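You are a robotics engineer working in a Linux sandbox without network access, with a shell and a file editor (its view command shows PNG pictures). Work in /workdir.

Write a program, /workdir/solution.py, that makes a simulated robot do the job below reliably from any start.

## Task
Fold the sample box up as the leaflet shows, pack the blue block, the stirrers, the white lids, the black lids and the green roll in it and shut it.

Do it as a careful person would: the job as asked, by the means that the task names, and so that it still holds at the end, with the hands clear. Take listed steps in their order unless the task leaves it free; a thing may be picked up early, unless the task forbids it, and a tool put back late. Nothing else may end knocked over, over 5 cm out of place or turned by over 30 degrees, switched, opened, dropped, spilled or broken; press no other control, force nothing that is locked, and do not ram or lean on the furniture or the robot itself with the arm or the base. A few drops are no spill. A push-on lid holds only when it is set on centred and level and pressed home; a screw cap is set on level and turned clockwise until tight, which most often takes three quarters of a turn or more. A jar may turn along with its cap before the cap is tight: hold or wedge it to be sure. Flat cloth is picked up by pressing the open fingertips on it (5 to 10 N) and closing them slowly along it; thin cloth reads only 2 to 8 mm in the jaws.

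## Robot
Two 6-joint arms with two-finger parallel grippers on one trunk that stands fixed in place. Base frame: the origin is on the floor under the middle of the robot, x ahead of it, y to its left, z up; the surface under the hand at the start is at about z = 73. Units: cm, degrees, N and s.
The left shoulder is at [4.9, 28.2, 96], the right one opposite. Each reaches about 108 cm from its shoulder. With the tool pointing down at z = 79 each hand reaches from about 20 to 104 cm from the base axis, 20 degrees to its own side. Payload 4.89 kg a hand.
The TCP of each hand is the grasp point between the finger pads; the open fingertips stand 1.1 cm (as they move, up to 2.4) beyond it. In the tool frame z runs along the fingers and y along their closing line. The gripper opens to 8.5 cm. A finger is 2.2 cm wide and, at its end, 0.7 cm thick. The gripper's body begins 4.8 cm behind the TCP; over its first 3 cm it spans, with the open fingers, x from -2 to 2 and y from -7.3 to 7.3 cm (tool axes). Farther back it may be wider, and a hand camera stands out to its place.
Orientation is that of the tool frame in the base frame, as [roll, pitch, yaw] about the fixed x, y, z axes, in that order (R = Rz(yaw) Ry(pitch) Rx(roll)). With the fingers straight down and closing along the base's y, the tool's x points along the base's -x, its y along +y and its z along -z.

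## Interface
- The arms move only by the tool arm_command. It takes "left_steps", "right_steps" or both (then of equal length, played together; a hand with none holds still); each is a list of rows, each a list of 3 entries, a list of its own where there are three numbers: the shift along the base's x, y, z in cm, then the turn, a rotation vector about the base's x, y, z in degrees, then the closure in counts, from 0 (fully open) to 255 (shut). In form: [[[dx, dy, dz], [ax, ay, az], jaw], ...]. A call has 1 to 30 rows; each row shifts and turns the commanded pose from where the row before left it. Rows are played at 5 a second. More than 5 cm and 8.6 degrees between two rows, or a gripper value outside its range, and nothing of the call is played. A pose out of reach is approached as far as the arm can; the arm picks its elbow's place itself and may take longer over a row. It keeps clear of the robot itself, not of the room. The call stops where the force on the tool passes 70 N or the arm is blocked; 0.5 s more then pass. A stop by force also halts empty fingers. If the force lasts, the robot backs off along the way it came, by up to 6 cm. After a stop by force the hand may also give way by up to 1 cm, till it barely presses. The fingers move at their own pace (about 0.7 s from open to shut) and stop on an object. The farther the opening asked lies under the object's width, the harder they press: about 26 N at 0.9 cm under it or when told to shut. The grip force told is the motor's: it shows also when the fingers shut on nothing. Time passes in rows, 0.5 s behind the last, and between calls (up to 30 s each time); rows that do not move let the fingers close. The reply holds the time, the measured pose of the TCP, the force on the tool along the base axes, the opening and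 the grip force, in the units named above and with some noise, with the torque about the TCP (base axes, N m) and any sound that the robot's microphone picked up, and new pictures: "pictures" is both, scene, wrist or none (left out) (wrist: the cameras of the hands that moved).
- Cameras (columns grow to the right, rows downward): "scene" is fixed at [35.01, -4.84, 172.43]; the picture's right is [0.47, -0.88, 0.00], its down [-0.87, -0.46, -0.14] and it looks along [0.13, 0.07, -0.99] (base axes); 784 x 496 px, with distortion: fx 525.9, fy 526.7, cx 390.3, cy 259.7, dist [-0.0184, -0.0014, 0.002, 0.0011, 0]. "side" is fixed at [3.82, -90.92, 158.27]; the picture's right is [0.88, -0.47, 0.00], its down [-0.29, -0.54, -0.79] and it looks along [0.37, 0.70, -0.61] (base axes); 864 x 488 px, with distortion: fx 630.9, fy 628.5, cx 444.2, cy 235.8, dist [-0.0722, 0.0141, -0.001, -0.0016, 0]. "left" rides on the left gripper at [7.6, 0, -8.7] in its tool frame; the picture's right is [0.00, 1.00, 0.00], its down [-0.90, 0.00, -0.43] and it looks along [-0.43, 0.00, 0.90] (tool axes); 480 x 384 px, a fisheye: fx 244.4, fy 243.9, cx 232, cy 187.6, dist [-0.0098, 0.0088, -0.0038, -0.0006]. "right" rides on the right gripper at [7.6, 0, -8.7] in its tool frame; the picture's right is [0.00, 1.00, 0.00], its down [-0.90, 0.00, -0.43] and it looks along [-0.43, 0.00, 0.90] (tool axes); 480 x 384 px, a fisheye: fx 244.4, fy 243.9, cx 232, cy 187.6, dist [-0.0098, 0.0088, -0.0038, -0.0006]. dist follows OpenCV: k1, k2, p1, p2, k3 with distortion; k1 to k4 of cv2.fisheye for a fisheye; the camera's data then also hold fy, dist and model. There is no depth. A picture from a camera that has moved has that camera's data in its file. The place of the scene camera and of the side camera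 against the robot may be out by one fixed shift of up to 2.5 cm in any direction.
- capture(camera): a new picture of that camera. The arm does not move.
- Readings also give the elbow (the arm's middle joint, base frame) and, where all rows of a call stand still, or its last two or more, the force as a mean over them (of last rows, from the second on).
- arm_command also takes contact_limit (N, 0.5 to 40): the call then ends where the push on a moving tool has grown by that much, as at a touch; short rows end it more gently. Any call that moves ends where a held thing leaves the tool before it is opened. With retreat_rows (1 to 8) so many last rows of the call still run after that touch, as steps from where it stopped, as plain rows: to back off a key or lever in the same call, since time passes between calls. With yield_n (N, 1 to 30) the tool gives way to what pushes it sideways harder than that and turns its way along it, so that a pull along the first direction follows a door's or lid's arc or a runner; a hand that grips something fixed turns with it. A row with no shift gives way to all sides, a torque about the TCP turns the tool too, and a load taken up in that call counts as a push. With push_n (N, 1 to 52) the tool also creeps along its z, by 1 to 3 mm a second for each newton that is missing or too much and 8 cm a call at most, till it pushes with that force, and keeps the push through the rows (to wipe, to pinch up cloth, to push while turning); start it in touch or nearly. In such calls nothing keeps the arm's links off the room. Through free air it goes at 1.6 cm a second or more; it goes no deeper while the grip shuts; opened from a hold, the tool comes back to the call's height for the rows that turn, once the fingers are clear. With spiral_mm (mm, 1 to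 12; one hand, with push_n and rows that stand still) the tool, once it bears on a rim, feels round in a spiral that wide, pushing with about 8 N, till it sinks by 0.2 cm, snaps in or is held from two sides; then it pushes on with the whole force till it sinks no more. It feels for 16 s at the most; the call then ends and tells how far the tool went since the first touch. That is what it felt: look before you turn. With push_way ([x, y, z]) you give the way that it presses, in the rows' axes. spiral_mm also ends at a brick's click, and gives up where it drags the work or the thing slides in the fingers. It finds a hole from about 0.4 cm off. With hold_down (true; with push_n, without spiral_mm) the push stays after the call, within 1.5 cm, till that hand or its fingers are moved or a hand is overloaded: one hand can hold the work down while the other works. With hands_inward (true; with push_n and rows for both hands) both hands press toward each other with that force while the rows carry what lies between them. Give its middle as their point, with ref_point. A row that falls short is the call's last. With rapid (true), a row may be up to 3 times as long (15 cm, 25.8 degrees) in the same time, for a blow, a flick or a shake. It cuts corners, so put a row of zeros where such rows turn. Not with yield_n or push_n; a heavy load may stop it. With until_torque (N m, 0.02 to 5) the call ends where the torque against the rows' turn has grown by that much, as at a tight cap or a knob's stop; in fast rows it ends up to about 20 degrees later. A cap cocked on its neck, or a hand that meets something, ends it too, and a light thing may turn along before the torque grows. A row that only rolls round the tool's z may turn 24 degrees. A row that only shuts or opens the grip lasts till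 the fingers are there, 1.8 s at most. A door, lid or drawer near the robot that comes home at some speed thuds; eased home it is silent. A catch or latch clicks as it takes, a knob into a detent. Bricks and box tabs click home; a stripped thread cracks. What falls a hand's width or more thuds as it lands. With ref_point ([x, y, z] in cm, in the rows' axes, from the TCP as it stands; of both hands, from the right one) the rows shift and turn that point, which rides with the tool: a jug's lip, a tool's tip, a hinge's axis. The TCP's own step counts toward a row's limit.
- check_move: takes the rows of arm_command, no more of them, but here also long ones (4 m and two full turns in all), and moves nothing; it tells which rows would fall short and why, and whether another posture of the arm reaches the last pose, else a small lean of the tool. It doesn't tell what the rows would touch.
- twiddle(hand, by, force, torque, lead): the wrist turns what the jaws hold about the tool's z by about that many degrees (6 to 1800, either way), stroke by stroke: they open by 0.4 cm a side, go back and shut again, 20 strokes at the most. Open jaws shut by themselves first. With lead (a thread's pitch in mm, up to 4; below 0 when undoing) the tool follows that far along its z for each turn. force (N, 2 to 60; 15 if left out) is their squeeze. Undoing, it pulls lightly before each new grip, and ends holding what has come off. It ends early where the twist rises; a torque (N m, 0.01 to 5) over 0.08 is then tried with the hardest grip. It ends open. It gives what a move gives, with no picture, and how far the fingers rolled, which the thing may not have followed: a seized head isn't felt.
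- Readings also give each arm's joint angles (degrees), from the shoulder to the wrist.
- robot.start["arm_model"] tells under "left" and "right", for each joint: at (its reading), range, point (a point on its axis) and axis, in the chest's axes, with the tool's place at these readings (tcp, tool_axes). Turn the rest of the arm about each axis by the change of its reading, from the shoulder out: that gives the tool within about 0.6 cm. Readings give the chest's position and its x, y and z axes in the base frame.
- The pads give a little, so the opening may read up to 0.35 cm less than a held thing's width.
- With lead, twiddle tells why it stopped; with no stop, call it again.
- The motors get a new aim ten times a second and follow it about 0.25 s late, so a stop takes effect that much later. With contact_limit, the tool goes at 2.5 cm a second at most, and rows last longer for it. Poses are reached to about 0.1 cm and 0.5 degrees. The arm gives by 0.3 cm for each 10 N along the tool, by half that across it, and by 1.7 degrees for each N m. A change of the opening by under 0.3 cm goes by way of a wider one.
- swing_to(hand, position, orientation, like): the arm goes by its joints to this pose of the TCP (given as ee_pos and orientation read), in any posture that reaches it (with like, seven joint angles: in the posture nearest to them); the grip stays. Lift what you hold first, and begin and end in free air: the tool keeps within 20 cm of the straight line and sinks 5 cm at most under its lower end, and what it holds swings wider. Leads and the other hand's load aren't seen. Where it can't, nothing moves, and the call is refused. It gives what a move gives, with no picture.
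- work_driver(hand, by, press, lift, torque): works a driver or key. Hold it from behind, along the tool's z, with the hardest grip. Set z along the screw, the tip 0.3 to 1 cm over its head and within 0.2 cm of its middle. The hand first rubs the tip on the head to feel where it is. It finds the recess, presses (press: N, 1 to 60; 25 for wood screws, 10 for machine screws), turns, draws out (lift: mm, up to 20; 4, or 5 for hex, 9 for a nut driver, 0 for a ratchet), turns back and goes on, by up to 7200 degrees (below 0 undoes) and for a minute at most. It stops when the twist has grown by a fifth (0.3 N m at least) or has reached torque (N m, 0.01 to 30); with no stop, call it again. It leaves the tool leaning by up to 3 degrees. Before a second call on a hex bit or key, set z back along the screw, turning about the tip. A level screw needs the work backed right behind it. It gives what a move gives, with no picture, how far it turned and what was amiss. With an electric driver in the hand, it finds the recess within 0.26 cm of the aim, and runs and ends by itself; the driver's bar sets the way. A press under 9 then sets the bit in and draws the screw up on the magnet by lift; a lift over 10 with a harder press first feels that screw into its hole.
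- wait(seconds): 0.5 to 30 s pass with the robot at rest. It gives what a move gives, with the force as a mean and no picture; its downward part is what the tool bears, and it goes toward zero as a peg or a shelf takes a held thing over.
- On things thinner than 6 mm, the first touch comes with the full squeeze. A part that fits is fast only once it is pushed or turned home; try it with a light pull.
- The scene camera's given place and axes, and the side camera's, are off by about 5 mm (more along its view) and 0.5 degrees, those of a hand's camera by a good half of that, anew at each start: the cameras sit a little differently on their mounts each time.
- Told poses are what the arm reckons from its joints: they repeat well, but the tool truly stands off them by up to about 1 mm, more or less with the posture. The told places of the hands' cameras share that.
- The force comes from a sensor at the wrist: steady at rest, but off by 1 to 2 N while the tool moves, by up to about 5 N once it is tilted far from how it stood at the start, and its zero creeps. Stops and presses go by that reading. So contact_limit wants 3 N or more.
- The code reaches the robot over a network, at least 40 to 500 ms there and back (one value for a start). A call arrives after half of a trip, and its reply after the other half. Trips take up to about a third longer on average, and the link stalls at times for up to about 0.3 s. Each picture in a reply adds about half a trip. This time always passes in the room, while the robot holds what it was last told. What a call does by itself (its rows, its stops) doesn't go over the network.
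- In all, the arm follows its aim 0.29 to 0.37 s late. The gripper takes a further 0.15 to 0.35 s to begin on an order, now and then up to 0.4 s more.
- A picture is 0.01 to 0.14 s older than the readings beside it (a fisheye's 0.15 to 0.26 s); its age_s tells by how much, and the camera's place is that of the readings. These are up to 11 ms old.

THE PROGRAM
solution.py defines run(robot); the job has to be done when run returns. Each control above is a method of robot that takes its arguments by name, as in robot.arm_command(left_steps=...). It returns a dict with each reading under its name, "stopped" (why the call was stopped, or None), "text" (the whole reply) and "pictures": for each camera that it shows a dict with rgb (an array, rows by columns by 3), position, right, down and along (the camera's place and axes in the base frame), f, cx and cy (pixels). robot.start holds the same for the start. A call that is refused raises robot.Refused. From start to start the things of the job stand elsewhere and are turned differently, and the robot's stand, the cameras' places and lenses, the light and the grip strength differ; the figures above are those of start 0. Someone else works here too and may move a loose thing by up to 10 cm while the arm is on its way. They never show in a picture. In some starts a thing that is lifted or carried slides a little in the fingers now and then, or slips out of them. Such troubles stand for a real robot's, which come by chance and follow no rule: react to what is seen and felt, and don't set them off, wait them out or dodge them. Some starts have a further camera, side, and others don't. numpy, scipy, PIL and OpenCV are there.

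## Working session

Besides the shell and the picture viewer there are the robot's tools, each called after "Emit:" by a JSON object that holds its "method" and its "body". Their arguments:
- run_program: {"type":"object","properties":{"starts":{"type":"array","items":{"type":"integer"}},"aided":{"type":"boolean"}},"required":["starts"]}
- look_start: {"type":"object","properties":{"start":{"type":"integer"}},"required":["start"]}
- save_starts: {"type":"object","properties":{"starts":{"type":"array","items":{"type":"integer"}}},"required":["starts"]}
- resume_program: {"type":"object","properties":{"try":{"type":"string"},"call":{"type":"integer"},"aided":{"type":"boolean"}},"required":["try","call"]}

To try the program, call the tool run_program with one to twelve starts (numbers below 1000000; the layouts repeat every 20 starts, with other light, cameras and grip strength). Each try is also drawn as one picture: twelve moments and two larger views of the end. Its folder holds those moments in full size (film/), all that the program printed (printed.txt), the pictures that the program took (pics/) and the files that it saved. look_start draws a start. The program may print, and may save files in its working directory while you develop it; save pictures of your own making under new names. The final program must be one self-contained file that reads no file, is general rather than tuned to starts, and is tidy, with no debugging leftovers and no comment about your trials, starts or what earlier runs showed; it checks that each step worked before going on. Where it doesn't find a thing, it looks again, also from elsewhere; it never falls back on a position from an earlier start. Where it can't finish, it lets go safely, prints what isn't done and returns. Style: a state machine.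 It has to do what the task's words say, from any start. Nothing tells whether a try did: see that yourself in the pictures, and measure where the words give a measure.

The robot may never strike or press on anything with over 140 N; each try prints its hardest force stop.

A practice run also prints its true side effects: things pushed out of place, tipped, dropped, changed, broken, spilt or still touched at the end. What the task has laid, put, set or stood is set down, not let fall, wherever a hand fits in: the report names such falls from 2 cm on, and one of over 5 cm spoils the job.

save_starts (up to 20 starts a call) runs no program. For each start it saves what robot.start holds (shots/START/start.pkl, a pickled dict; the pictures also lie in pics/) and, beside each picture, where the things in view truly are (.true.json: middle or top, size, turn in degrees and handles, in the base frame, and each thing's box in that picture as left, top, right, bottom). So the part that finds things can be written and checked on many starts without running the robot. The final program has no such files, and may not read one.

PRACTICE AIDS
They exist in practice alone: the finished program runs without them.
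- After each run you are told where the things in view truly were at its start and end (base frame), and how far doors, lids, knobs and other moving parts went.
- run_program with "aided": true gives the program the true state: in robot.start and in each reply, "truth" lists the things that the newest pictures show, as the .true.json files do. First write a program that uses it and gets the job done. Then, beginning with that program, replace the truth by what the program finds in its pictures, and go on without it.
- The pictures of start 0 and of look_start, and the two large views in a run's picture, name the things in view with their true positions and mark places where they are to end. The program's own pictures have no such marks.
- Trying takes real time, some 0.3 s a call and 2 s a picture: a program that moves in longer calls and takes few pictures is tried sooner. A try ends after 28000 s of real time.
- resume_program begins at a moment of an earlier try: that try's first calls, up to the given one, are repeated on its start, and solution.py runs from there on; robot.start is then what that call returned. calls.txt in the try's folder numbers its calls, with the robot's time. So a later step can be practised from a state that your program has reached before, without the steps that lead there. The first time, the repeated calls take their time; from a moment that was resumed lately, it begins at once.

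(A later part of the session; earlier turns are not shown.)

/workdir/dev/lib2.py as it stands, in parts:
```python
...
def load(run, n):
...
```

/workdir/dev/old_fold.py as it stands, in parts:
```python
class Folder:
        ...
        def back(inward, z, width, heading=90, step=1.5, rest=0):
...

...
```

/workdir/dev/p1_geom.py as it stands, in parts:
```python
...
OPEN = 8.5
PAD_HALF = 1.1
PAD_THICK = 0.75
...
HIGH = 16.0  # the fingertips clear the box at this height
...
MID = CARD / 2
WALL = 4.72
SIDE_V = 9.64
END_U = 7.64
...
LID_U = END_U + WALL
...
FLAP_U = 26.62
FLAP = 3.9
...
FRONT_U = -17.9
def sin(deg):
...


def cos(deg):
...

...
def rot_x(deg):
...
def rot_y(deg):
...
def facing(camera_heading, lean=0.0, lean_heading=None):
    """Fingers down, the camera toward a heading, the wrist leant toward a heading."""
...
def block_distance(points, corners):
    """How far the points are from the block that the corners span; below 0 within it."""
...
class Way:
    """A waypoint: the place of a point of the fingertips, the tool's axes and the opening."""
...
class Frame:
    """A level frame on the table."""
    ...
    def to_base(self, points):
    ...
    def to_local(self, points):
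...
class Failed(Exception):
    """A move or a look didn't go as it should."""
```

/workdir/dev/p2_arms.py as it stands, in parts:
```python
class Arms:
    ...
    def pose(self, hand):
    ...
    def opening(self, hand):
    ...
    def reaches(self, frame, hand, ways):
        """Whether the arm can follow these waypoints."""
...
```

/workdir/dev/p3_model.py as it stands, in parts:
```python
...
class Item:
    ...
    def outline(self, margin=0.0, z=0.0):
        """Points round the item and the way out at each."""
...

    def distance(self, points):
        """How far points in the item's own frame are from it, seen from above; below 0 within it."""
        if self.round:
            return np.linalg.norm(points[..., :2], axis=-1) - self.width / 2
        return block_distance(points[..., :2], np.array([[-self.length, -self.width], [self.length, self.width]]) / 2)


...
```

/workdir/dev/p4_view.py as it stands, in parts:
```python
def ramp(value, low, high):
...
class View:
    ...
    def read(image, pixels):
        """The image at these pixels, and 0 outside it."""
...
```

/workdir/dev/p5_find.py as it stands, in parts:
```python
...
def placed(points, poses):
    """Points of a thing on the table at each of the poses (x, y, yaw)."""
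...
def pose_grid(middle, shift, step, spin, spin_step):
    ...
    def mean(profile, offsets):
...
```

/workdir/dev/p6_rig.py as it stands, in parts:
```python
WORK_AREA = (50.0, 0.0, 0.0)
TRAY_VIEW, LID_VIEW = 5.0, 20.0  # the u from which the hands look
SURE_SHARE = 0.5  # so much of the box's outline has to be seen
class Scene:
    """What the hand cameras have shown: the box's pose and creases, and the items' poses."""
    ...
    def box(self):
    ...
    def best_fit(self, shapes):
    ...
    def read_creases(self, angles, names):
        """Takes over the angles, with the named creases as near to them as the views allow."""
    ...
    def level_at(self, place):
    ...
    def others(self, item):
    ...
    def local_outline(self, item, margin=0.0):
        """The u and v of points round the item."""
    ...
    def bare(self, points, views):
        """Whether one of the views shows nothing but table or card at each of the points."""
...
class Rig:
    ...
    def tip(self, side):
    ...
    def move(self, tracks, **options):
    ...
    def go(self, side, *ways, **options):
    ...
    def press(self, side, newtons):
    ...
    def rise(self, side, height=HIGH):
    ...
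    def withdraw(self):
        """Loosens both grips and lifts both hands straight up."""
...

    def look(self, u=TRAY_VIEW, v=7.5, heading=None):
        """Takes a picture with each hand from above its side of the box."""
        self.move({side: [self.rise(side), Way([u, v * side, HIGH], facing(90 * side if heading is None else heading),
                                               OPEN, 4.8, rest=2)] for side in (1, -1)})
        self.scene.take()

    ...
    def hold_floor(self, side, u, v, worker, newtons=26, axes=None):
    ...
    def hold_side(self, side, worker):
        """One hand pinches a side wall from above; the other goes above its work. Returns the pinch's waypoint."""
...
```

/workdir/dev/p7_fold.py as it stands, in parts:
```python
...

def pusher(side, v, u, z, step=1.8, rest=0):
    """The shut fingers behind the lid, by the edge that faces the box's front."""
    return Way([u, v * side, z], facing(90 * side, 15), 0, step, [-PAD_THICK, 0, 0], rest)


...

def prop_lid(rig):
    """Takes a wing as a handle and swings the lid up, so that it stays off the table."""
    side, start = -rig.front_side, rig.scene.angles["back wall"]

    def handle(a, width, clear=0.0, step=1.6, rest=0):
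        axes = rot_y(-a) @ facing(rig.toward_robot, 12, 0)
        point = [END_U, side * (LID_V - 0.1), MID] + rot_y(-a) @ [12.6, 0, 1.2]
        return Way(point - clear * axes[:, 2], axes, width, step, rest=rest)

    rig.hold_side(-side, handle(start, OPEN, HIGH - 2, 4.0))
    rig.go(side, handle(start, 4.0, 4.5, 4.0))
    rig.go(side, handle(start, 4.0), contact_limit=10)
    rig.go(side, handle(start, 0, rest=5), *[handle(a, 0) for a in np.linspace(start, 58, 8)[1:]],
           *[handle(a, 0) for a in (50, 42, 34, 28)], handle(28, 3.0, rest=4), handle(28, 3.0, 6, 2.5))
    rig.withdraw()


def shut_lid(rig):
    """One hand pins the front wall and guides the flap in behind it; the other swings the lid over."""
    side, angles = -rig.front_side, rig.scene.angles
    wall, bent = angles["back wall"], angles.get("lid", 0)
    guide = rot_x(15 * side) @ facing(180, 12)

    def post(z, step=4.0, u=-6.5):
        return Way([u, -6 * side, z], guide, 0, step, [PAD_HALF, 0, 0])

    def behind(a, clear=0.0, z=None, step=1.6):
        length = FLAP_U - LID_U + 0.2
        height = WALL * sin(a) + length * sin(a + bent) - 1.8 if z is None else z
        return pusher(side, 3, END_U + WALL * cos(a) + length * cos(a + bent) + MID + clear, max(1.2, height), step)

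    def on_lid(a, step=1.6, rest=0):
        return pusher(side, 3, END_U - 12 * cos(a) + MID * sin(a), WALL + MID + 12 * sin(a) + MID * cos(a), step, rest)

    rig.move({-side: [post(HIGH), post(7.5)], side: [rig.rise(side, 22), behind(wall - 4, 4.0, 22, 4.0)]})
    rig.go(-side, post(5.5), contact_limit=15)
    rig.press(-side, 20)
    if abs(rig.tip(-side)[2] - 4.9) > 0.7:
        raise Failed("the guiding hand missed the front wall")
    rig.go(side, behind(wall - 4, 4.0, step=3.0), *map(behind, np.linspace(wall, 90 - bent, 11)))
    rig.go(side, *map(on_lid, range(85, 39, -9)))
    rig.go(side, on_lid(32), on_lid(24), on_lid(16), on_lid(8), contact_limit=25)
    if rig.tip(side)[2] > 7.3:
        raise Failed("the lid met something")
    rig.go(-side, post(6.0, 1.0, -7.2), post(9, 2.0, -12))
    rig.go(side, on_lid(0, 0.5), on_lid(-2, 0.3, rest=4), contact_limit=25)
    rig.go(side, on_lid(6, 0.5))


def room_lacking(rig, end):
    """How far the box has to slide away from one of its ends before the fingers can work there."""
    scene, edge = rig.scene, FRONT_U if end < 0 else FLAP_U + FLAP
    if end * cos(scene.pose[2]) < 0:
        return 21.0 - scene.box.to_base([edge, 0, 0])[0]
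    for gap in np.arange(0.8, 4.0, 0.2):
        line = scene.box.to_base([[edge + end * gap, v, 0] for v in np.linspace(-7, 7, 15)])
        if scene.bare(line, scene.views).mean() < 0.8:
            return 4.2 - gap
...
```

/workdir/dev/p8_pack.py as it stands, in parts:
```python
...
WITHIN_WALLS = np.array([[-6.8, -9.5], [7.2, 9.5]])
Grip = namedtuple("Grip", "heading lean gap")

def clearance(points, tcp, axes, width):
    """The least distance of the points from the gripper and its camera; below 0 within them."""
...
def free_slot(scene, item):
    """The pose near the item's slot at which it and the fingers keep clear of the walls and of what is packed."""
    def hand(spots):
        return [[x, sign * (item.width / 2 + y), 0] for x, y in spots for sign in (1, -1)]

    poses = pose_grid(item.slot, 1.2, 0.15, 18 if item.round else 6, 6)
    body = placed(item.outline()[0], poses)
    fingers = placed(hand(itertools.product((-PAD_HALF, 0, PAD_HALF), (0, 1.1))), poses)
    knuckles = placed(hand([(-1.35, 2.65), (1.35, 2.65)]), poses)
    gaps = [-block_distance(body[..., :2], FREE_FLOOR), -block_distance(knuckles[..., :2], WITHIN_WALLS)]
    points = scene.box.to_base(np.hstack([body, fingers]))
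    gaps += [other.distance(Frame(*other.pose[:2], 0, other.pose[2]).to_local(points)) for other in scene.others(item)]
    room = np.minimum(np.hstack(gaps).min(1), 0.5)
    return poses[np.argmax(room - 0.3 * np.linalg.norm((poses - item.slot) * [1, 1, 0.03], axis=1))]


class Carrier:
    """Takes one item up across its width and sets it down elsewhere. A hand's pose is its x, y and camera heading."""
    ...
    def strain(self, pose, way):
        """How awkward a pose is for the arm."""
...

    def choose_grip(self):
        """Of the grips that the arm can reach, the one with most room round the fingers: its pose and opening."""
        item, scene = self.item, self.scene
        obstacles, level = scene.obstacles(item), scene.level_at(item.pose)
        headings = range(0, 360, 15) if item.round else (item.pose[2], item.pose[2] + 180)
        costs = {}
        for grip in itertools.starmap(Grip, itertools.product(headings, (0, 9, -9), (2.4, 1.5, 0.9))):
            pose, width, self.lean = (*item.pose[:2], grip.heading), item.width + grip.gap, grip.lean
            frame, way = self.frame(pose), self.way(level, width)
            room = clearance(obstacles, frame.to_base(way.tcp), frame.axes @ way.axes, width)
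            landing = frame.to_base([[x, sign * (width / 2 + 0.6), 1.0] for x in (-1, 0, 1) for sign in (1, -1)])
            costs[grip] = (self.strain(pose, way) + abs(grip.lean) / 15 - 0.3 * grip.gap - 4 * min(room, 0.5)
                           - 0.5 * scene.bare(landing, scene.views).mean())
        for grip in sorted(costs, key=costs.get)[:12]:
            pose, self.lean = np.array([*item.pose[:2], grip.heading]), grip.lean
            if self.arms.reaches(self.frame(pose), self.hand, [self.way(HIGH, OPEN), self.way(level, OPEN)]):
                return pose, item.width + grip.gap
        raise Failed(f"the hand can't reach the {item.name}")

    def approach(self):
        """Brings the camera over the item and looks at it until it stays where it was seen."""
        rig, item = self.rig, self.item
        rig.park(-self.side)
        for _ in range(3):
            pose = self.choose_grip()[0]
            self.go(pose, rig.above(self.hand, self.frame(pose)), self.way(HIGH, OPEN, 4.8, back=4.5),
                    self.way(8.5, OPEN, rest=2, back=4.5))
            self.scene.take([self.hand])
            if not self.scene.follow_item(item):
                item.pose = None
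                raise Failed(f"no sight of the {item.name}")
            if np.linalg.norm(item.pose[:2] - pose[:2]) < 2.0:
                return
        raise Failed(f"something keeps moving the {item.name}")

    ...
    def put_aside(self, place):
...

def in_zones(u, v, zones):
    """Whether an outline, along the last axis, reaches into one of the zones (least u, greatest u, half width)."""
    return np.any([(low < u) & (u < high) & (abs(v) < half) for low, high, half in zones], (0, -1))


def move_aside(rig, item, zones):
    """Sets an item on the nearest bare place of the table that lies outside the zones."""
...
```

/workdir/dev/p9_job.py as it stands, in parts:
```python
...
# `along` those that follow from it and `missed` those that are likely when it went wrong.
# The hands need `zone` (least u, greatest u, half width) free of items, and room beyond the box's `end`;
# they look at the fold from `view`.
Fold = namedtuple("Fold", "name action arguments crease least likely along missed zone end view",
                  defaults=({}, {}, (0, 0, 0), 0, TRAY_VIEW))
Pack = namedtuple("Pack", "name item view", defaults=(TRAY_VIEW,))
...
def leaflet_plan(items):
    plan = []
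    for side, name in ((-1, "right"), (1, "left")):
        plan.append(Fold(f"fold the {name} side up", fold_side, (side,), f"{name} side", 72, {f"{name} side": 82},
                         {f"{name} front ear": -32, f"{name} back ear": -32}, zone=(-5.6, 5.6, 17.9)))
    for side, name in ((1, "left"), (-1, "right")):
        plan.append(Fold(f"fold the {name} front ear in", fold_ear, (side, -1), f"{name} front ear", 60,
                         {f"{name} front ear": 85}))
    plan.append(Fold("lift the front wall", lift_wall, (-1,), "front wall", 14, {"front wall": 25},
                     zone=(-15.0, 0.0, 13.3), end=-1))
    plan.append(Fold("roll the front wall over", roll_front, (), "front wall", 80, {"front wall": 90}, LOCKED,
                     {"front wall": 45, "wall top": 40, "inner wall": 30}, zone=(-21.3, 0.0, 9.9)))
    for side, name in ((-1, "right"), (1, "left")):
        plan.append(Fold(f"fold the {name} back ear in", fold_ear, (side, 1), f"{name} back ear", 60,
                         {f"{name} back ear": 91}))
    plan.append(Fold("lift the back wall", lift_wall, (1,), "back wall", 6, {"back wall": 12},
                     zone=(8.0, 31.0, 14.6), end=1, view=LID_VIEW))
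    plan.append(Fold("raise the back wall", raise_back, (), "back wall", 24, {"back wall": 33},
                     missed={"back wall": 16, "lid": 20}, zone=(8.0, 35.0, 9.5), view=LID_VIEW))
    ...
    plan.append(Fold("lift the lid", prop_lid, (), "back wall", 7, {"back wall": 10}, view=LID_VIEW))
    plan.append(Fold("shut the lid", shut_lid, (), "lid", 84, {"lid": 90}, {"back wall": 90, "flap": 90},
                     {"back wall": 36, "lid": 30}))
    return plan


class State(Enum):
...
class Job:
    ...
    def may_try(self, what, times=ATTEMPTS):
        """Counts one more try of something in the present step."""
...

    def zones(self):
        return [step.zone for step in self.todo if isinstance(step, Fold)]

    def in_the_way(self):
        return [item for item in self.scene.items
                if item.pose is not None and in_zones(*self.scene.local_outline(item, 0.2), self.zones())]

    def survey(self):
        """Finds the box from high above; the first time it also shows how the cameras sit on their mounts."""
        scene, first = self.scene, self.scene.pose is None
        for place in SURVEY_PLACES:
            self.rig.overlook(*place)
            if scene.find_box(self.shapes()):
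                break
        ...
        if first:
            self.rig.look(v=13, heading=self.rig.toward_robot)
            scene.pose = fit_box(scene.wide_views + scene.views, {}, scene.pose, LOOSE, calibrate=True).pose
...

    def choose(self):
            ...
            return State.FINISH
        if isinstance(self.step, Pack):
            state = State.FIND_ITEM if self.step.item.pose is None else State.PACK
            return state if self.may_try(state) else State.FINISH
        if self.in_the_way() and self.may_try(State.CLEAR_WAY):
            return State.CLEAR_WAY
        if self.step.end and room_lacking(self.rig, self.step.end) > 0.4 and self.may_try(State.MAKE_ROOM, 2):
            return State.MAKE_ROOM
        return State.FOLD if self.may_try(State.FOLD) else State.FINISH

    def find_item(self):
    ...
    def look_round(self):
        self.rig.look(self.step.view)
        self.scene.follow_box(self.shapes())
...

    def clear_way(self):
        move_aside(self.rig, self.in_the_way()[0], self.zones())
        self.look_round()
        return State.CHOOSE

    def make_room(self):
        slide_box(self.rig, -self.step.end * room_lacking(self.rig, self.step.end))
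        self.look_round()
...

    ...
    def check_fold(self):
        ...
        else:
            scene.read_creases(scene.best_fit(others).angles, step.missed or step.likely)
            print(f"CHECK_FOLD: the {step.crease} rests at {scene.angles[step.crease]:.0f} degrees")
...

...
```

```bash
cd /workdir && ./S 037_start2 296 330 'spot ' | head -70; cat dev/show.py; cat dev/t12.py
```

```text
  [296] t=614.7 | R -2.49,-9.58,2.89 F1,0,0 w0.27 g30 
  [297] SEE left box[53.5, 3.3, 73.2] yaw-3.0 RS=89 RFE=90 RBE=82 FW=89 WT=84 IW=95 BW=4 FLAP=74 LW=90
    fit T [53.46  3.36 -2.74] share 0.84 err [-0.04  0.06  0.26] BW=9 RW=91 LW=92 FLAP=74
  [298] t=617.2 | L 21.04,9.05,6.24 F-1,2,0 w4.03 
  [299] t=619.8 cl | L 20.30,9.03,1.78 F-1,1,1 w4.03 
  [300] t=627.0 | L 18.34,9.06,7.10 F0,0,-1 w3.00 
  [301] t=628.9 | L 16.70,9.11,12.86 F1,0,-1 w3.00 
  [302] t=631.1 | L 16.84,9.10,16.00 F1,1,-0 w6.00 
  [303] t=634.0 | R -2.64,-9.70,15.98 F-0,-0,0 w3.00 
== CHECK_FOLD lift the lid (after call 303, cpu 18)
  [304] t=638.0 | L 20.06,7.40,15.99 F-0,0,-1 | R 19.96,-7.44,15.97 F-0,-1,0 
  [305] SEE left box[53.4, 3.3, 73.1] yaw-3.0 RS=90 LS=89 RBE=88 LBE=90 BW=8 LID=10 FLAP=74 RW=91 LW=89
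  [306] SEE right box[53.4, 3.3, 73.1] yaw-3.0 RS=90 LS=89 RBE=88 LBE=90 BW=8 LID=10 FLAP=74 RW=91 LW=89
    fit T [53.4   3.35 -2.95] share 0.86 err [0.   0.05 0.05] BW=14 RW=92 LW=92 FLAP=74
    fit T [53.4   3.35 -2.93] share 0.87 err [0.   0.05 0.07] BW=14 RW=92 LW=92 FLAP=75
    crease BW 6..22
    fit T [53.38  3.36 -2.99] share 0.87 err [-0.02  0.06  0.01] BW=14 RW=92 LW=92 FLAP=74
== FOLD shut the lid (after call 306, cpu 18)
  [307] t=643.0 | L 31.49,2.87,22.08 F-0,0,0 w0.00 g29 | R -7.67,-6.00,7.56 F0,1,1 w0.00 g29 
  [308] t=644.7 cl | R -7.66,-5.98,5.55 F-0,1,1 w0.00 g29 
  [309] SEE scene box[53.4, 3.3, 73.1] yaw-3.0 RBE=88 FW=89 WT=84 IW=95 FLAP=74
  [310] SEE side box[53.4, 3.3, 73.1] yaw-3.0 RS=90 LS=89 RBE=88 FW=89 WT=84 IW=95 BW=8 FLAP=74
  [311] SEE right box[53.4, 3.3, 73.1] yaw-3.0 RS=90 LS=89 RBE=88 FW=89 WT=84 IW=95 BW=8 FLAP=74
  [312] t=647.2 press | R -7.52,-5.95,4.94 F-1,-1,21 w0.00 g26 
  [313] t=654.1 | L 8.58,2.84,17.42 F0,1,-1 w0.00 g28 | r 20N 
  [314] SEE scene box[53.4, 3.3, 73.2] yaw-3.0 RS=90 RBE=88 FW=90 WT=84 IW=95 LID=38 FLAP=75 RW=91 LW=89
  [315] SEE side box[53.4, 3.3, 73.2] yaw-3.0 RS=90 RBE=88 FW=90 WT=84 IW=95 LID=38 FLAP=75 RW=91 LW=89
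  [316] SEE right box[53.4, 3.3, 73.2] yaw-3.0 RS=90 RBE=88 FW=90 WT=84 IW=95 LID=38 FLAP=75 RW=91 LW=89
  [317] t=657.8 | L -0.66,2.85,12.83 F1,1,0 w0.00 g28 | r 19N 
  [318] SEE scene box[53.4, 3.3, 73.2] yaw-3.0 RS=90 LS=89 FW=90 WT=84 IW=95 LID=49 FLAP=74 RW=91 LW=89
  [319] SEE side box[53.4, 3.3, 73.1] yaw-3.0 RS=90 LS=89 FW=90 WT=84 IW=95 LID=49 FLAP=74 RW=91 LW=89
  [320] SEE right box[53.4, 3.3, 73.1] yaw-3.0 RS=90 LS=89 FW=90 WT=84 IW=95 LID=49 FLAP=74 RW=91 LW=89
  [321] t=662.0 cl | L -3.42,2.89,6.91 F1,-0,2 w0.00 g28 | r 20N 
  [322] SEE scene box[53.4, 3.3, 73.1] yaw-3.0 RS=90 LS=89 FW=90 WT=84 IW=95 LID=82 FLAP=101 RW=91 LW=89
  [323] SEE side box[53.4, 3.4, 73.1] yaw-3.0 RS=90 LS=89 FW=90 WT=84 IW=95 LID=82 FLAP=101 RW=91 LW=89
  [324] SEE right box[53.4, 3.4, 73.1] yaw-3.0 RS=90 LS=89 FW=90 WT=84 IW=95 LID=82 FLAP=101 RW=91 LW=89
  [325] t=664.6 | R -13.09,-6.03,8.87 F-0,1,0 w0.00 g29 
  [326] SEE scene box[53.4, 3.4, 73.1] yaw-3.0 LS=89 LBE=90 FW=89 WT=84 IW=95 BW=90 LID=82 FLAP=95 LW=89
  [327] SEE side box[53.4, 3.4, 73.1] yaw-3.0 LS=89 LBE=90 FW=89 WT=84 IW=95 BW=90 LID=82 FLAP=95 LW=89
  [328] SEE right box[53.4, 3.4, 73.1] yaw-3.0 LS=89 LBE=90 FW=89 WT=84 IW=95 BW=90 LID=82 FLAP=95 LW=89
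  [329] t=668.3 cl | L -3.48,2.87,4.74 F-1,1,2 w0.00 g26 
  [330] SEE scene box[53.4, 3.4, 73.1] yaw-3.0 LS=90 LBE=90 FW=89 WT=84 IW=95 BW=89 LID=93 FLAP=87 LW=89
"""show.py run n n n ... : pictures of the captures with these log numbers"""
import sys, glob, re, os
from PIL import Image, ImageDraw
run = sys.argv[1]; d = f'/workdir/runs/{run}'
caps = [int(m.group(1)) for m in re.finditer(r'\[(\d+)\] SEE', open(d + '/log.txt').read())]
fs = sorted(glob.glob(d + '/pics/*.png'), key=lambda f: int(os.path.basename(f).split('_')[0]))
fs = fs[len(fs) - len(caps):]
ims = []
for a in sys.argv[2:]:
    n, *crop = a.split(':')
    im = Image.open(fs[caps.index(int(n))]).convert('RGB')
    if crop:
        x, y, w = map(int, crop); im = im.crop((x - w, y - int(w * .8), x + w, y + int(w * .8))).resize((480, 384), Image.BICUBIC)
    ImageDraw.Draw(im).text((3, 3), n, fill=(255, 255, 0)); ims.append(im)
w = max(i.width for i in ims); h = max(i.height for i in ims); c = max(1, 1500 // w) if w < 700 else 2
S = Image.new('RGB', (w * min(c, len(ims)), h * ((len(ims) + c - 1) // c)))
for k, i in enumerate(ims): S.paste(i, (k % c * w, k // c * h))
S.save('/workdir/pics/a.png')
import sys, json; sys.path.insert(0,'/workdir/dev')
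from lib2 import *
names=['blue block','stirrers','white lids','black lids','green roll']
for s in range(20):
    T={}
    for f in glob.glob(f'/workdir/shots/{s}/**/*.true.json', recursive=True):
        j=json.load(open(f)); j=j if isinstance(j,list) else j.get('things',j)
        for t in j: T[t['name']]=t
    b=T['sample box']; F=Frame(*b['centre'][:2],73,wrap(b['yaw']+90)); o=f"{s:2d} ({F.origin[0]:.0f},{F.origin[1]:.0f},{F.yaw:.0f}) "
    for it in packing_list():
        t=T.get(it.name)
        if not t: o+=f' {it.name[:5]} ?'; continue
        p=F.to_local(placed(it.outline()[0],[*t['centre'][:2],t['yaw']]))
        k=abs(p[:,1]).argmin()
        if abs(p[k,1])<19: o+=f" | {it.name[:5]} u{p[:,0].min():.1f}..{p[:,0].max():.1f} v{p[k,1]:.1f}"
    print(o)
```

```bash
cd /workdir && cp -r dev /tmp/dev_backup_037 && python3 - <<'EOF'
import re
def sub(path, old, new, count=1):
    s = open(path).read()
    assert s.count(old) >= 1, (path, old)
    if count == 1: assert s.count(old) == 1, (path, old, s.count(old))
    open(path, 'w').write(s.replace(old, new))

p = 'dev/p7_fold.py'
s = open(p).read()
a, b = s.index('def pusher('), s.index('def prop_lid(')
s = s[:a] + '''def pusher(side, u, v, z, lean=0.0, step=1.6, rest=0):
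    """The shut fingers behind the lid, by the edge that faces the box's front, with the wrist leant back."""
    return Way([u, v * side, z], rot_y(lean) @ facing(90 * side, 15), 0, step, [-PAD_THICK, 0, 0], rest)


def raise_back(rig):
    """Pushes the back wall, with the lid on it, up against the ears and lets it come back."""
    side, reach = -rig.front_side, FLAP_U + FLAP + 0.2 - END_U

    def behind(a):
        return pusher(side, END_U + reach * cos(a) + MID, 5, max(2.0, reach * sin(a) - 2.2), step=1.8)

    rig.hold_floor(-side, 0.0, 4.0, Way([24, 7 * side, HIGH + 2], facing(90 * side, 15), OPEN), axes=facing(-90 * side, 15))
    rig.go(side, pusher(side, 31.3, 5, HIGH, step=4.0), pusher(side, 31.3, 5, 2.3, step=3.0), *map(behind, range(12, 93, 8)),
           *map(behind, range(80, 31, -12)), pusher(side, 29, 5, 20, step=3.0))


''' + s[b:]
a, b = s.index('def shut_lid('), len(s)
s = s[:a] + '''def shut_lid(rig):
    """One hand pins the front wall and guides the flap in behind it; the other swings the lid over."""
    side, angles = -rig.front_side, rig.scene.angles
    wall, bent = angles["back wall"], angles.get("lid", 0)

    def post(z, step=4.0, u=-6.5):
        return Way([u, -6 * side, z], rot_x(15 * side) @ facing(180, 12), 0, step, [PAD_HALF, 0, 0])

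    def behind(a, clear=0.0):
        length, upright = FLAP_U - LID_U + 0.2, ramp(a + bent, 50, 90)
        return (END_U + WALL * cos(a) + length * cos(a + bent) + MID + clear, 3 * (1 - upright),
                max(1.2, WALL * sin(a) + length * sin(a + bent) - 1.8), 25 * upright)

    def on_lid(a):
        reach = 12 - 6.2 * ramp(a, 88, 24) ** 0 * (1 - ramp(a, 88, 24) ** 1.4)
        return (END_U - reach * cos(a) + MID * sin(a), 3 * ramp(a, 40, 16), WALL + MID + reach * sin(a) + MID * cos(a),
                25 * ramp(a, 45, 88))

    # A push near the lid's crease brings the back wall upright first; else the wings would land on the back ears.
    swing = [behind(wall - 4, 4.0), *map(behind, np.linspace(wall, 90 - bent, 11)), (8.6, 0, 14, 25), (8.3, 0, 10.8, 25)]
    swing = swing if wall + bent < 100 else []
    lower = [on_lid(a) for a in range(88, 7, -8) if a == 8 or a < 200 - wall - bent]
    u, v, _, lean = (swing + lower)[0]
    rig.move({-side: [post(HIGH), post(7.5)], side: [rig.rise(side, 22), pusher(side, u, v, 22, lean, 4.0)]})
    rig.go(-side, post(5.5), contact_limit=15)
    rig.press(-side, 25)
    if abs(rig.tip(-side)[2] - 4.9) > 0.7:
        raise Failed("the guiding hand missed the front wall")
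    if swing:
        rig.go(side, pusher(side, *swing[0], 3.0), *[pusher(side, *place) for place in swing[1:]])
    rig.go(side, *[pusher(side, *place) for place in lower], contact_limit=20)
    if rig.tip(side)[2] > 7.3:
        raise Failed("the lid met something")
    rig.go(-side, post(6.0, 1.0, -7.2), post(9, 2.0, -12))
    rig.go(side, pusher(side, *on_lid(0), 0.5), pusher(side, *on_lid(-2), 0.3, rest=4), contact_limit=25)
    rig.go(side, pusher(side, *on_lid(6), 0.5))


def shift_for_end(rig, end):
    """How the box has to slide (u, v) before the fingers can work at one of its ends."""
    scene, edge, lacking = rig.scene, FRONT_U if end < 0 else FLAP_U + FLAP, 0.0
    if end * cos(scene.pose[2]) < 0:
        lacking = max(0.0, 21.0 - scene.box.to_base([edge, 0, 0])[0])
    elif end:
        for gap in np.arange(3.8, 0.7, -0.2):
            line = scene.box.to_base([[edge + end * gap, v, 0] for v in np.linspace(-7, 7, 15)])
            if scene.bare(line, scene.views).mean() < 0.8:
                lacking = 4.2 - gap
    return np.array([-end * lacking, 0.0])


def slide_box(rig, shift):
    """Slides the box by one of its side walls."""
    side, scene = -rig.front_side, rig.scene
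    pinch = rig.hold_side(side, Way([5, -12 * side, HIGH], facing(-90 * side), OPEN))
    scene.pose = np.array([*scene.box.to_base([*shift, 0])[:2], scene.pose[2]])
    rig.go(side, pinch)
    rig.withdraw()
'''
s = s.replace("reach = 12 - 6.2 * ramp(a, 88, 24) ** 0 * (1 - ramp(a, 88, 24) ** 1.4)", "reach = 5.8 + 6.2 * ramp(a, 88, 24) ** 1.4")
open(p, 'w').write(s)

p = 'dev/p8_pack.py'
s = open(p).read()
a, b = s.index('    def choose_grip('), s.index('    def approach(')
s = s[:a] + '''    def rate_grips(self):
        """For each grip, the room round the fingers and its cost."""
        item, scene = self.item, self.scene
        obstacles, level = scene.obstacles(item), scene.level_at(item.pose)
        headings = range(0, 360, 15) if item.round else (item.pose[2], item.pose[2] + 180)
        rooms, costs = {}, {}
        for grip in itertools.starmap(Grip, itertools.product(headings, (0, 9, -9), (2.4, 1.5, 0.9))):
            pose, width, self.lean = (*item.pose[:2], grip.heading), item.width + grip.gap, grip.lean
            frame, way = self.frame(pose), self.way(level, width)
            rooms[grip] = clearance(obstacles, frame.to_base(way.tcp), frame.axes @ way.axes, width)
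            landing = frame.to_base([[x, sign * (width / 2 + 0.6), 1.0] for x in (-1, 0, 1) for sign in (1, -1)])
            costs[grip] = (self.strain(pose, way) + abs(grip.lean) / 15 - 0.3 * grip.gap - 4 * min(rooms[grip], 0.5)
                           - 0.5 * scene.bare(landing, scene.views).mean())
        return rooms, costs

    def choose_grip(self):
        """The best of the grips that the arm can reach: its pose and opening."""
        item, level, costs = self.item, self.scene.level_at(self.item.pose), self.rate_grips()[1]
        for grip in sorted(costs, key=costs.get)[:12]:
            pose, self.lean = np.array([*item.pose[:2], grip.heading]), grip.lean
            if self.arms.reaches(self.frame(pose), self.hand, [self.way(HIGH, OPEN), self.way(level, OPEN)]):
                return pose, item.width + grip.gap
        raise Failed(f"the hand can't reach the {item.name}")

''' + s[b:]
a = s.index('def in_zones(')
s = s[:a] + '''def shift_for_item(rig, item):
    """How the box has to slide (u, v) before the fingers can get round an item that stands beside it."""
    middle = rig.scene.box.to_local([*item.pose[:2], 0])[:2]
    away = np.clip(middle, (-END_U, -SIDE_V), (FLAP_U, SIDE_V)) - middle
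    cramped = 0 < np.linalg.norm(away) < 6 and max(Carrier(rig, item).rate_grips()[0].values()) < -0.1
    return 3 * away / np.linalg.norm(away) if cramped else np.zeros(2)


def in_zones(u, v, zones):
    """Whether an outline, along the last axis, reaches into one of the zones (least u, greatest u, half width)."""
    return sum(((low < u) & (u < high) & (abs(v) < half)).any(-1) for low, high, half in zones) > 0


def free_place(scene, item, zones):
    """The nearest bare place of the table, on the item's side of the box and outside the zones, or None."""
    poses = pose_grid(item.pose, 18, 1.0, 0, 1)
    u, v, _ = np.moveaxis(scene.box.to_local(placed(item.outline(1.0)[0], poses)), -1, 0)
    points = placed(np.vstack([item.outline(margin)[0] for margin in (-1.0, 0.5, 2.0)]), poses)
    free = (item.distance_from(points) < 1.5) | scene.bare(points, scene.wide_views + scene.views)
    for other in scene.others(item):
        free &= other.distance_from(points) > 0
    free = (free.mean(-1) > 0.97) & ~in_zones(u, v, [*zones, BOX_ZONE]) & (poses[:, 0] > 28)
    free &= v.mean(-1) * scene.local_outline(item)[1].mean() > 0
    return min(poses[free, :2], key=lambda place: np.linalg.norm(place - item.pose[:2]), default=None)
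'''
s = s.replace('''    gaps += [other.distance(Frame(*other.pose[:2], 0, other.pose[2]).to_local(points)) for other in scene.others(item)]''', '''    gaps += [other.distance_from(points) for other in scene.others(item)]''')
s = s.replace('''Grip = namedtuple''', '''BOX_ZONE = (-14.0, 33.0, 14.5)  # nothing is set aside so near to the box
Grip = namedtuple''')
open(p, 'w').write(s)

sub('dev/p3_model.py', '''    def distance(self, points):
        """How far points in the item's own frame are from it, seen from above; below 0 within it."""
        if self.round:
            return np.linalg.norm(points[..., :2], axis=-1) - self.width / 2
        return block_distance(points[..., :2], np.array([[-self.length, -self.width], [self.length, self.width]]) / 2)
''', '''    def distance_from(self, points):
        """How far the points are from the item, seen from above; below 0 within it."""
        flat = Frame(*self.pose[:2], 0, self.pose[2]).to_local(points)[..., :2]
        if self.round:
            return np.linalg.norm(flat, axis=-1) - self.width / 2
        return block_distance(flat, np.array([[-self.length, -self.width], [self.length, self.width]]) / 2)
''')

sub('dev/p6_rig.py', 'TRAY_VIEW, LID_VIEW = 5.0, 20.0  # the u from which the hands look', 'TRAY_VIEW, LID_VIEW, SIDE_VIEW = (5.0, 7.5), (20.0, 7.5), (0.0, 16.0)  # the u and v from which the hands look')
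sub('dev/p6_rig.py', 'def look(self, u=TRAY_VIEW, v=7.5, heading=None):', 'def look(self, u, v, heading=None):')

p = 'dev/p9_job.py'
sub(p, '''# The hands need `zone` (least u, greatest u, half width) free of items, and room beyond the box's `end`;''', '''# The hands need `zones` (least u, greatest u, half width) free of items, and room beyond the box's `end`;''')
sub(p, '''along missed zone end view",
                  defaults=({}, {}, (0, 0, 0), 0, TRAY_VIEW))''', '''along missed zones end view",
                  defaults=({}, {}, [], 0, TRAY_VIEW))''')
sub(p, '''{f"{name} front ear": -32, f"{name} back ear": -32}, zone=(-5.6, 5.6, 17.9)))''', '''{f"{name} front ear": -32, f"{name} back ear": -32}, zones=[(-5.6, -3.8, 17.9), (3.8, 5.6, 17.9)]))''')
s = open(p).read()
s = re.sub(r'zone=(\([^)]*\))', r'zones=[\1]', s).replace('(8.0, 31.0, 14.6)', '(8.0, 31.0, 13.6)')
open(p, 'w').write(s)
sub(p, '''"lid", 84, {"lid": 90}, {"back wall": 90, "flap": 90},
                     {"back wall": 36, "lid": 30}))''', '''"lid", 87, {"lid": 93}, {"back wall": 87, "flap": 87},
                     {"back wall": 32, "lid": 30}, view=SIDE_VIEW))''')
sub(p, '''    def zones(self):
        return [step.zone for step in self.todo if isinstance(step, Fold)]

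    def in_the_way(self):
        return [item for item in self.scene.items
                if item.pose is not None and in_zones(*self.scene.local_outline(item, 0.2), self.zones())]
''', '''    def zones(self):
        return [zone for step in self.todo if isinstance(step, Fold) for zone in step.zones]

    def in_the_way(self):
        """The items that stand where the hands will fold, and for which there is another place."""
        scene, zones = self.scene, self.zones()
        return [item for item in scene.items if item.pose is not None and in_zones(*scene.local_outline(item, 0.2), zones)
                and free_place(scene, item, zones) is not None]

    def shift_needed(self):
        step = self.step
        return shift_for_item(self.rig, step.item) if isinstance(step, Pack) else shift_for_end(self.rig, step.end)
''')
sub(p, "self.rig.look(v=13, heading=self.rig.toward_robot)", "self.rig.look(5, 13, self.rig.toward_robot)")
sub(p, '''        if isinstance(self.step, Pack):
            state = State.FIND_ITEM if self.step.item.pose is None else State.PACK
            return state if self.may_try(state) else State.FINISH
        if self.in_the_way() and self.may_try(State.CLEAR_WAY):
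            return State.CLEAR_WAY
        if self.step.end and room_lacking(self.rig, self.step.end) > 0.4 and self.may_try(State.MAKE_ROOM, 2):
            return State.MAKE_ROOM
        return State.FOLD if self.may_try(State.FOLD) else State.FINISH
''', '''        state = State.PACK if isinstance(self.step, Pack) else State.FOLD
        if state is State.PACK and self.step.item.pose is None:
            state = State.FIND_ITEM
        elif self.in_the_way() and self.may_try(State.CLEAR_WAY):
            return State.CLEAR_WAY
        elif np.linalg.norm(self.shift_needed()) > 0.4 and self.may_try(State.MAKE_ROOM, 2):
            return State.MAKE_ROOM
        return state if self.may_try(state) else State.FINISH
''')
sub(p, "self.rig.look(self.step.view)", "self.rig.look(*self.step.view)")
sub(p, '''        move_aside(self.rig, self.in_the_way()[0], self.zones())
''', '''        carrier = Carrier(self.rig, self.in_the_way()[0])
        carrier.approach()
        place = free_place(self.scene, carrier.item, self.zones())
        if place is not None:
            carrier.put_aside(place)
''')
sub(p, "slide_box(self.rig, -self.step.end * room_lacking(self.rig, self.step.end))", "slide_box(self.rig, self.shift_needed())")
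sub(p, "scene.read_creases(scene.best_fit(others).angles, step.missed or step.likely)", "scene.read_creases(scene.best_fit([scene.angles, *others]).angles, step.missed or step.likely)")
EOF
cat dev/smoke.py | head -80; cat dev/lib2.py; git -C /workdir status 2>/dev/null | head -2
```

```text
"""kinematic dry run: catches python errors"""
from lib2 import *
d=load('026_start4',21); st=pickle.load(open('/workdir/runs/026_start4/state_021.pkl','rb'))
class Fake:
    class Refused(Exception): pass
    def __init__(s):
        s.start=st['start']; s.r=dict(st['start']); s.r.update(stopped=None,text=''); s.t=0; s.n=0
    def arm_command(s,**kw):
        s.r=dict(s.r); s.n+=1
        for h in HANDS:
            if h+'_steps' not in kw: continue
            rows=kw[h+'_steps']; assert 0<len(rows)<=30
            p=np.array(s.r[h+'_ee_pos']); R=Rotation.from_euler('xyz',s.r[h+'_orientation'],degrees=True).as_matrix()
            for sh,w,j in rows:
                assert np.linalg.norm(sh)<=5 and np.linalg.norm(w)<=8.6; p=p+sh; R=turn(w)@R
            if 'push_n' in kw: p[2]-=0.3
            s.r[h+'_ee_pos']=p.tolist(); s.r[h+'_orientation']=Rotation.from_matrix(R).as_euler('xyz',degrees=True).tolist()
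            s.r[h+'_grip_width']=OPEN*(1-j/255)
        s.t+=len(rows)*0.2+0.7
        return s.r
    def capture(s,**kw): return s.r
    def check_move(s,**kw): return {'text':'ok'}
def take(self,hands=HANDS): self.views=[v for v in d['views'] if v.name in hands]
Scene.take=take
Scene.follow_box=lambda s,sh:0.0
Scene.spot=lambda s,i,a,sh:True
def rc(s,angles,names): s.angles=dict(angles)
Scene.read_creases=rc
Carrier.holds=lambda s:True
_bite=bite
def bite(rig,side,corner,out,length,newtons):
    rig.felt=lambda side: out*newtons
    return _bite(rig,side,corner,out,length,newtons)
import lib; lib.bite=bite
F=Fake(); job=Job(F); sc=job.scene; sc.pose=st['pose']; sc.wide_views=d['views']; sc.take()
for i,p in zip(sc.items,st['items']): i.pose=p
job.survey=lambda: job.unchecked or State.CHOOSE
job.run(); print(F.t,F.n,sc.pose)
from lib import *
def load(run, n):
    d = pickle.load(open(glob.glob(f'/workdir/runs/{run}/take_{n:03d}.pkl')[0], 'rb'))
    d['views'] = [View(h, p, d['mounts'][h], d['grippers']).classify(d['tones'][h]) for h, p in d['pictures'].items()]
    return d
TN={'lid flap':'flap','right lid wing':'right wing','left lid wing':'left wing'}
def true_angles(d):
    return {TN.get(k[11:],k[11:]): t['now'] for k,t in d['truth'].items() if k.startswith('sample box ') and 'now' in t}
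def true_pose(d):
    b=d['truth']['sample box']; return np.array([*b['centre'][:2], wrap(b['yaw']+90)])
def overlay(view, angles, pose, scale=2, firm_only=False, colour=(255,0,255)):
    im = cv2.resize(np.ascontiguousarray(view.picture['rgb']), None, fx=scale, fy=scale, interpolation=cv2.INTER_CUBIC)
    im[cv2.resize(view.clear, None, fx=scale, fy=scale) < 0.5] //= 2
    if angles is not None:
      for name, p in folded(angles).items():
        pts = (view.project(placed(p.rim, pose)) + 0.5) * scale - 0.5
        cv2.polylines(im, [(pts*16).round().astype(np.int32)], True, colour, 1, cv2.LINE_AA, 4)
    return im
def sheet(ims, path, cols=2):
    h=max(i.shape[0] for i in ims); w=max(i.shape[1] for i in ims); rows=(len(ims)+cols-1)//cols
    S=np.zeros((rows*h,cols*w,3),np.uint8)
    for k,i in enumerate(ims):
        if i.ndim==2: i=np.repeat((np.clip(i,0,1)*255).astype(np.uint8)[...,None],3,2)
        S[k//cols*h:k//cols*h+i.shape[0],k%cols*w:k%cols*w+i.shape[1]]=i
    Image.fromarray(S).save(path)
```

```bash
cd /workdir && cat dev/lib.py && ./B && cd dev && python3 smoke.py 2>&1 | tail -8; cat > t13.py <<'EOF'
from lib2 import *
import time
from types import SimpleNamespace as NS
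for run in ['037_start18','037_start2','037_start15','037_start16','037_start19']:
    ns = sorted(int(f[-7:-4]) for f in glob.glob(f'/workdir/runs/{run}/take_*.pkl'))
    d = load(run, ns[0]); st = pickle.load(open(sorted(glob.glob(f'/workdir/runs/{run}/state_*.pkl'))[0],'rb'))
    sc = Scene(None); sc.pose = st['pose']; sc.views = sc.wide_views = d['views']
    for i,p in zip(sc.items, st['items']): i.pose = p
    zones = [z for s in leaflet_plan(sc.items) if isinstance(s, Fold) for z in s.zones]
    for i in sc.items:
        if i.pose is not None and in_zones(*sc.local_outline(i,0.2), zones):
            t=time.time(); pl = free_place(sc, i, zones)
            print(run, i.name, sc.box.to_local([*i.pose[:2],0])[:2].round(1), None if pl is None else sc.box.to_local([*pl,0])[:2].round(1), round(time.time()-t,2))
        elif i.pose is not None and abs(sc.local_outline(i)[1]).min() < 17:
            u,v = sc.local_outline(i); print(run, i.name, 'stays', u.min().round(1), u.max().round(1), abs(v).min().round(1))
EOF
python3 t13.py
```

```text
import glob, pickle, sys, os, time, json
src=''.join(open(f).read() for f in sorted(glob.glob('/workdir/dev/p[0-9]_*.py')))
exec(compile(src,'lib','exec'))
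np.set_printoptions(suppress=True, precision=2, linewidth=200)
from util import montage
from PIL import Image
def own_gripper(p,width=OPEN):
    R=np.array([p['right'],p['down'],p['along']]).T
    C=np.array([[0,1,0],[-0.9026,0,-0.4305],[-0.4305,0,0.9026]]).T
    axes=R@C.T
    return (np.array(p['position'])-axes@[7.6,0,-8.7],axes,width)
def survey(s):
    out,t0=pickle.load(open(glob.glob(f'/workdir/runs/*_start{s}/survey.pkl')[0],'rb'))
    T={t['name']:t for t in t0}
    for _,_,tr in out: T.update({t['name']:t for t in tr})
    mounts={h:np.zeros(6) for h in HANDS}; V={}; tone={}
    for tag,p,_ in out:
        for h in HANDS:
            v=View(h,p[h],mounts[h],[own_gripper(p[k]) for k in HANDS])
            if h not in tone: tone[h]=v.table_tone()
            V[tag+h[0]]=v.classify(tone[h])
    return V,T,mounts
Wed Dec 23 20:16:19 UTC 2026
The box is folded, packed and shut.
512.9 211 [39.43  1.13  0.72]
037_start18 blue block stays 7.0 13.8 13.9
037_start18 stirrers stays 8.0 15.5 16.9
037_start18 white lids stays -21.7 -16.3 13.2
037_start18 green roll stays -3.4 1.1 16.0
037_start2 blue block stays 13.4 20.4 15.4
037_start2 stirrers [ -7.7 -18.7] [ -7.6 -19.7] 0.06
037_start2 white lids stays -12.2 -6.8 16.4
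037_start2 green roll [ 7.1 16.8] [ 9.1 17.9] 0.06
037_start15 blue block stays 9.8 17.2 14.9
037_start15 stirrers stays -21.8 -16.4 13.7
037_start15 white lids [ 3.5 20.2] [ 4.4 21.9] 0.06
037_start16 blue block [37.1  4.6] [39.4  4.6] 0.06
037_start16 stirrers stays -19.3 -12.8 14.7
037_start16 green roll [20.  15.4] [16.1 18.6] 0.06
037_start19 blue block [27.2 14.2] [17.8 20.4] 0.06
037_start19 stirrers stays -23.2 -20.5 12.9
```

```bash
cd /workdir && ./B 037_start15:287 +e12
```

```text
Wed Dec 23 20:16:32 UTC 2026
```

Emit:
{"method": "resume_program", "body": {"try": "037_start15", "call": 287, "aided": true}}

```text
start 15: the program ran to its end; ended at 715 s after 94 calls; force stops 0; side effects: none; picture: runs/038_start15/film.png
truly, at the start (base frame, cm): sample box middle [47.2, 4.2, 73.1], turned -63.0 degrees; blue block middle [51.1, 26.5, 73.8], turned 174.0 degrees; sample box inside top [47.3, 4.3, 73.3], turned -63.0 degrees; stirrers middle [38.4, -20.6, 73.8], turned 94.0 degrees; white lids middle [41.2, 23.8, 73.8], turned 107.0 degrees; black lids middle [63.8, -22.8, 73.8], turned -179.0 degrees; green roll middle [33.5, 21.6, 73.8], turned 80.0 degrees; brass thumb nut middle [52.7, -40.7, 79.9], turned -90.0 degrees; sample box left back ear middle [50.6, 19.4, 73.1], turned to 0.0 degrees (shut 90.0, open 0.0); sample box left lid wing middle [59.9, 23.0, 73.1], turned to 0.0 degrees (shut 90.0, open 0.0); folded blue t-shirt middle [53.1, 50.8, 75.9], turned -89.0 degrees; sample box left side middle [41.7, 15.0, 73.1], turned to 0.0 degrees (shut 90.0, open 0.0); folded red t-shirt middle [53.8, 51.1, 73.9], turned -91.0 degrees; yellow bridge middle [52.7, -46.5, 78.6], turned -90.0 degrees; leaflet middle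 [78.6, -46.5, 86.3], turned -90.0 degrees; rusty wheel middle [44.7, -29.5, 74.1], turned -90.0 degrees
truly, at the end (base frame, cm): sample box middle [45.4, 2.3, 73.1], turned -46.0 degrees; blue block middle [44.0, 0.3, 74.1], turned -117.0 degrees; sample box inside top [45.6, 2.4, 73.3], turned -46.0 degrees; stirrers middle [40.4, 4.9, 74.1], turned 80.0 degrees; white lids middle [48.8, -2.7, 74.1], turned 83.0 degrees; black lids middle [45.0, 6.8, 74.1], turned -148.0 degrees; green roll middle [49.8, 2.2, 74.1], turned 138.0 degrees; sample box lid flap middle [57.4, 14.1, 89.2], turned to 74.8 degrees (shut 90.0, open 0.0); sample box left lid wing middle [48.7, 18.5, 82.6], turned to 87.2 degrees (shut 90.0, open 0.0); sample box lid middle [56.2, 12.9, 81.6], turned to 38.6 degrees (shut 90.0, open 0.0); sample box right lid wing middle [61.6, 5.3, 82.6], turned to 91.7 degrees (shut 90.0, open 0.0); sample box left back ear middle [45.7, 12.5, 75.5], turned to 90.0 degrees (shut 90.0, open 0.0); sample box back wall middle [52.4, 9.2, 74.2], turned to 25.1 degrees (shut 90.0, open 0.0); brass thumb nut middle [52.7, -40.7, 79.9], turned -90.0 degrees; sample box wall top middle [40.2, -2.8, 77.9], turned to 87.6 degrees (shut 90.0, open 0.0); sample box right side middle [52.2, -4.6, 75.5], turned to 89.7 degrees (shut 90.0, open 0.0)
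truly, parts that move: sample box left back ear turns from 90 (shut) to 0 (open) degrees: 0 at the start, -58.8 to 168.3 on the way, 90 at the end; sample box left lid wing turns from 90 (shut) to 0 (open) degrees: 0 at the start, 0 to 170.6 on the way, 87.2 at the end; sample box left side turns from 90 (shut) to 0 (open) degrees: 0 at the start, 0 to 155.9 on the way, 89.1 at the end; sample box right front ear turns from 90 (shut) to 0 (open) degrees: -0 at the start, -48.6 to 155.5 on the way, 89.6 at the end; sample box back wall turns from 90 (shut) to 0 (open) degrees: -0 at the start, -0 to 56.6 on the way, 25.1 at the end; sample box right side turns from 90 (shut) to 0 (open) degrees: 0 at the start, 0 to 153.1 on the way, 89.7 at the end; sample box lid turns from 90 (shut) to 0 (open) degrees: 0 at the start, -2.6 to 72.9 on the way, 38.6 at the end; sample box right back ear turns from 90 (shut) to 0 (open) degrees: 0 at the start, -48.6 to 166.6 on the way, 89.9 at the end
FOLD: the lid met something
CHECK_FOLD: the lid rests at 28 degrees
FOLD: the lid met something
CHECK_FOLD: the lid rests at 29 degrees
FOLD: the lid met something
CHECK_FOLD: the lid rests at 30 degrees
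FOLD: the lid met something
CHECK_FOLD: the lid rests at 33 degrees
Not done: shut the lid
```

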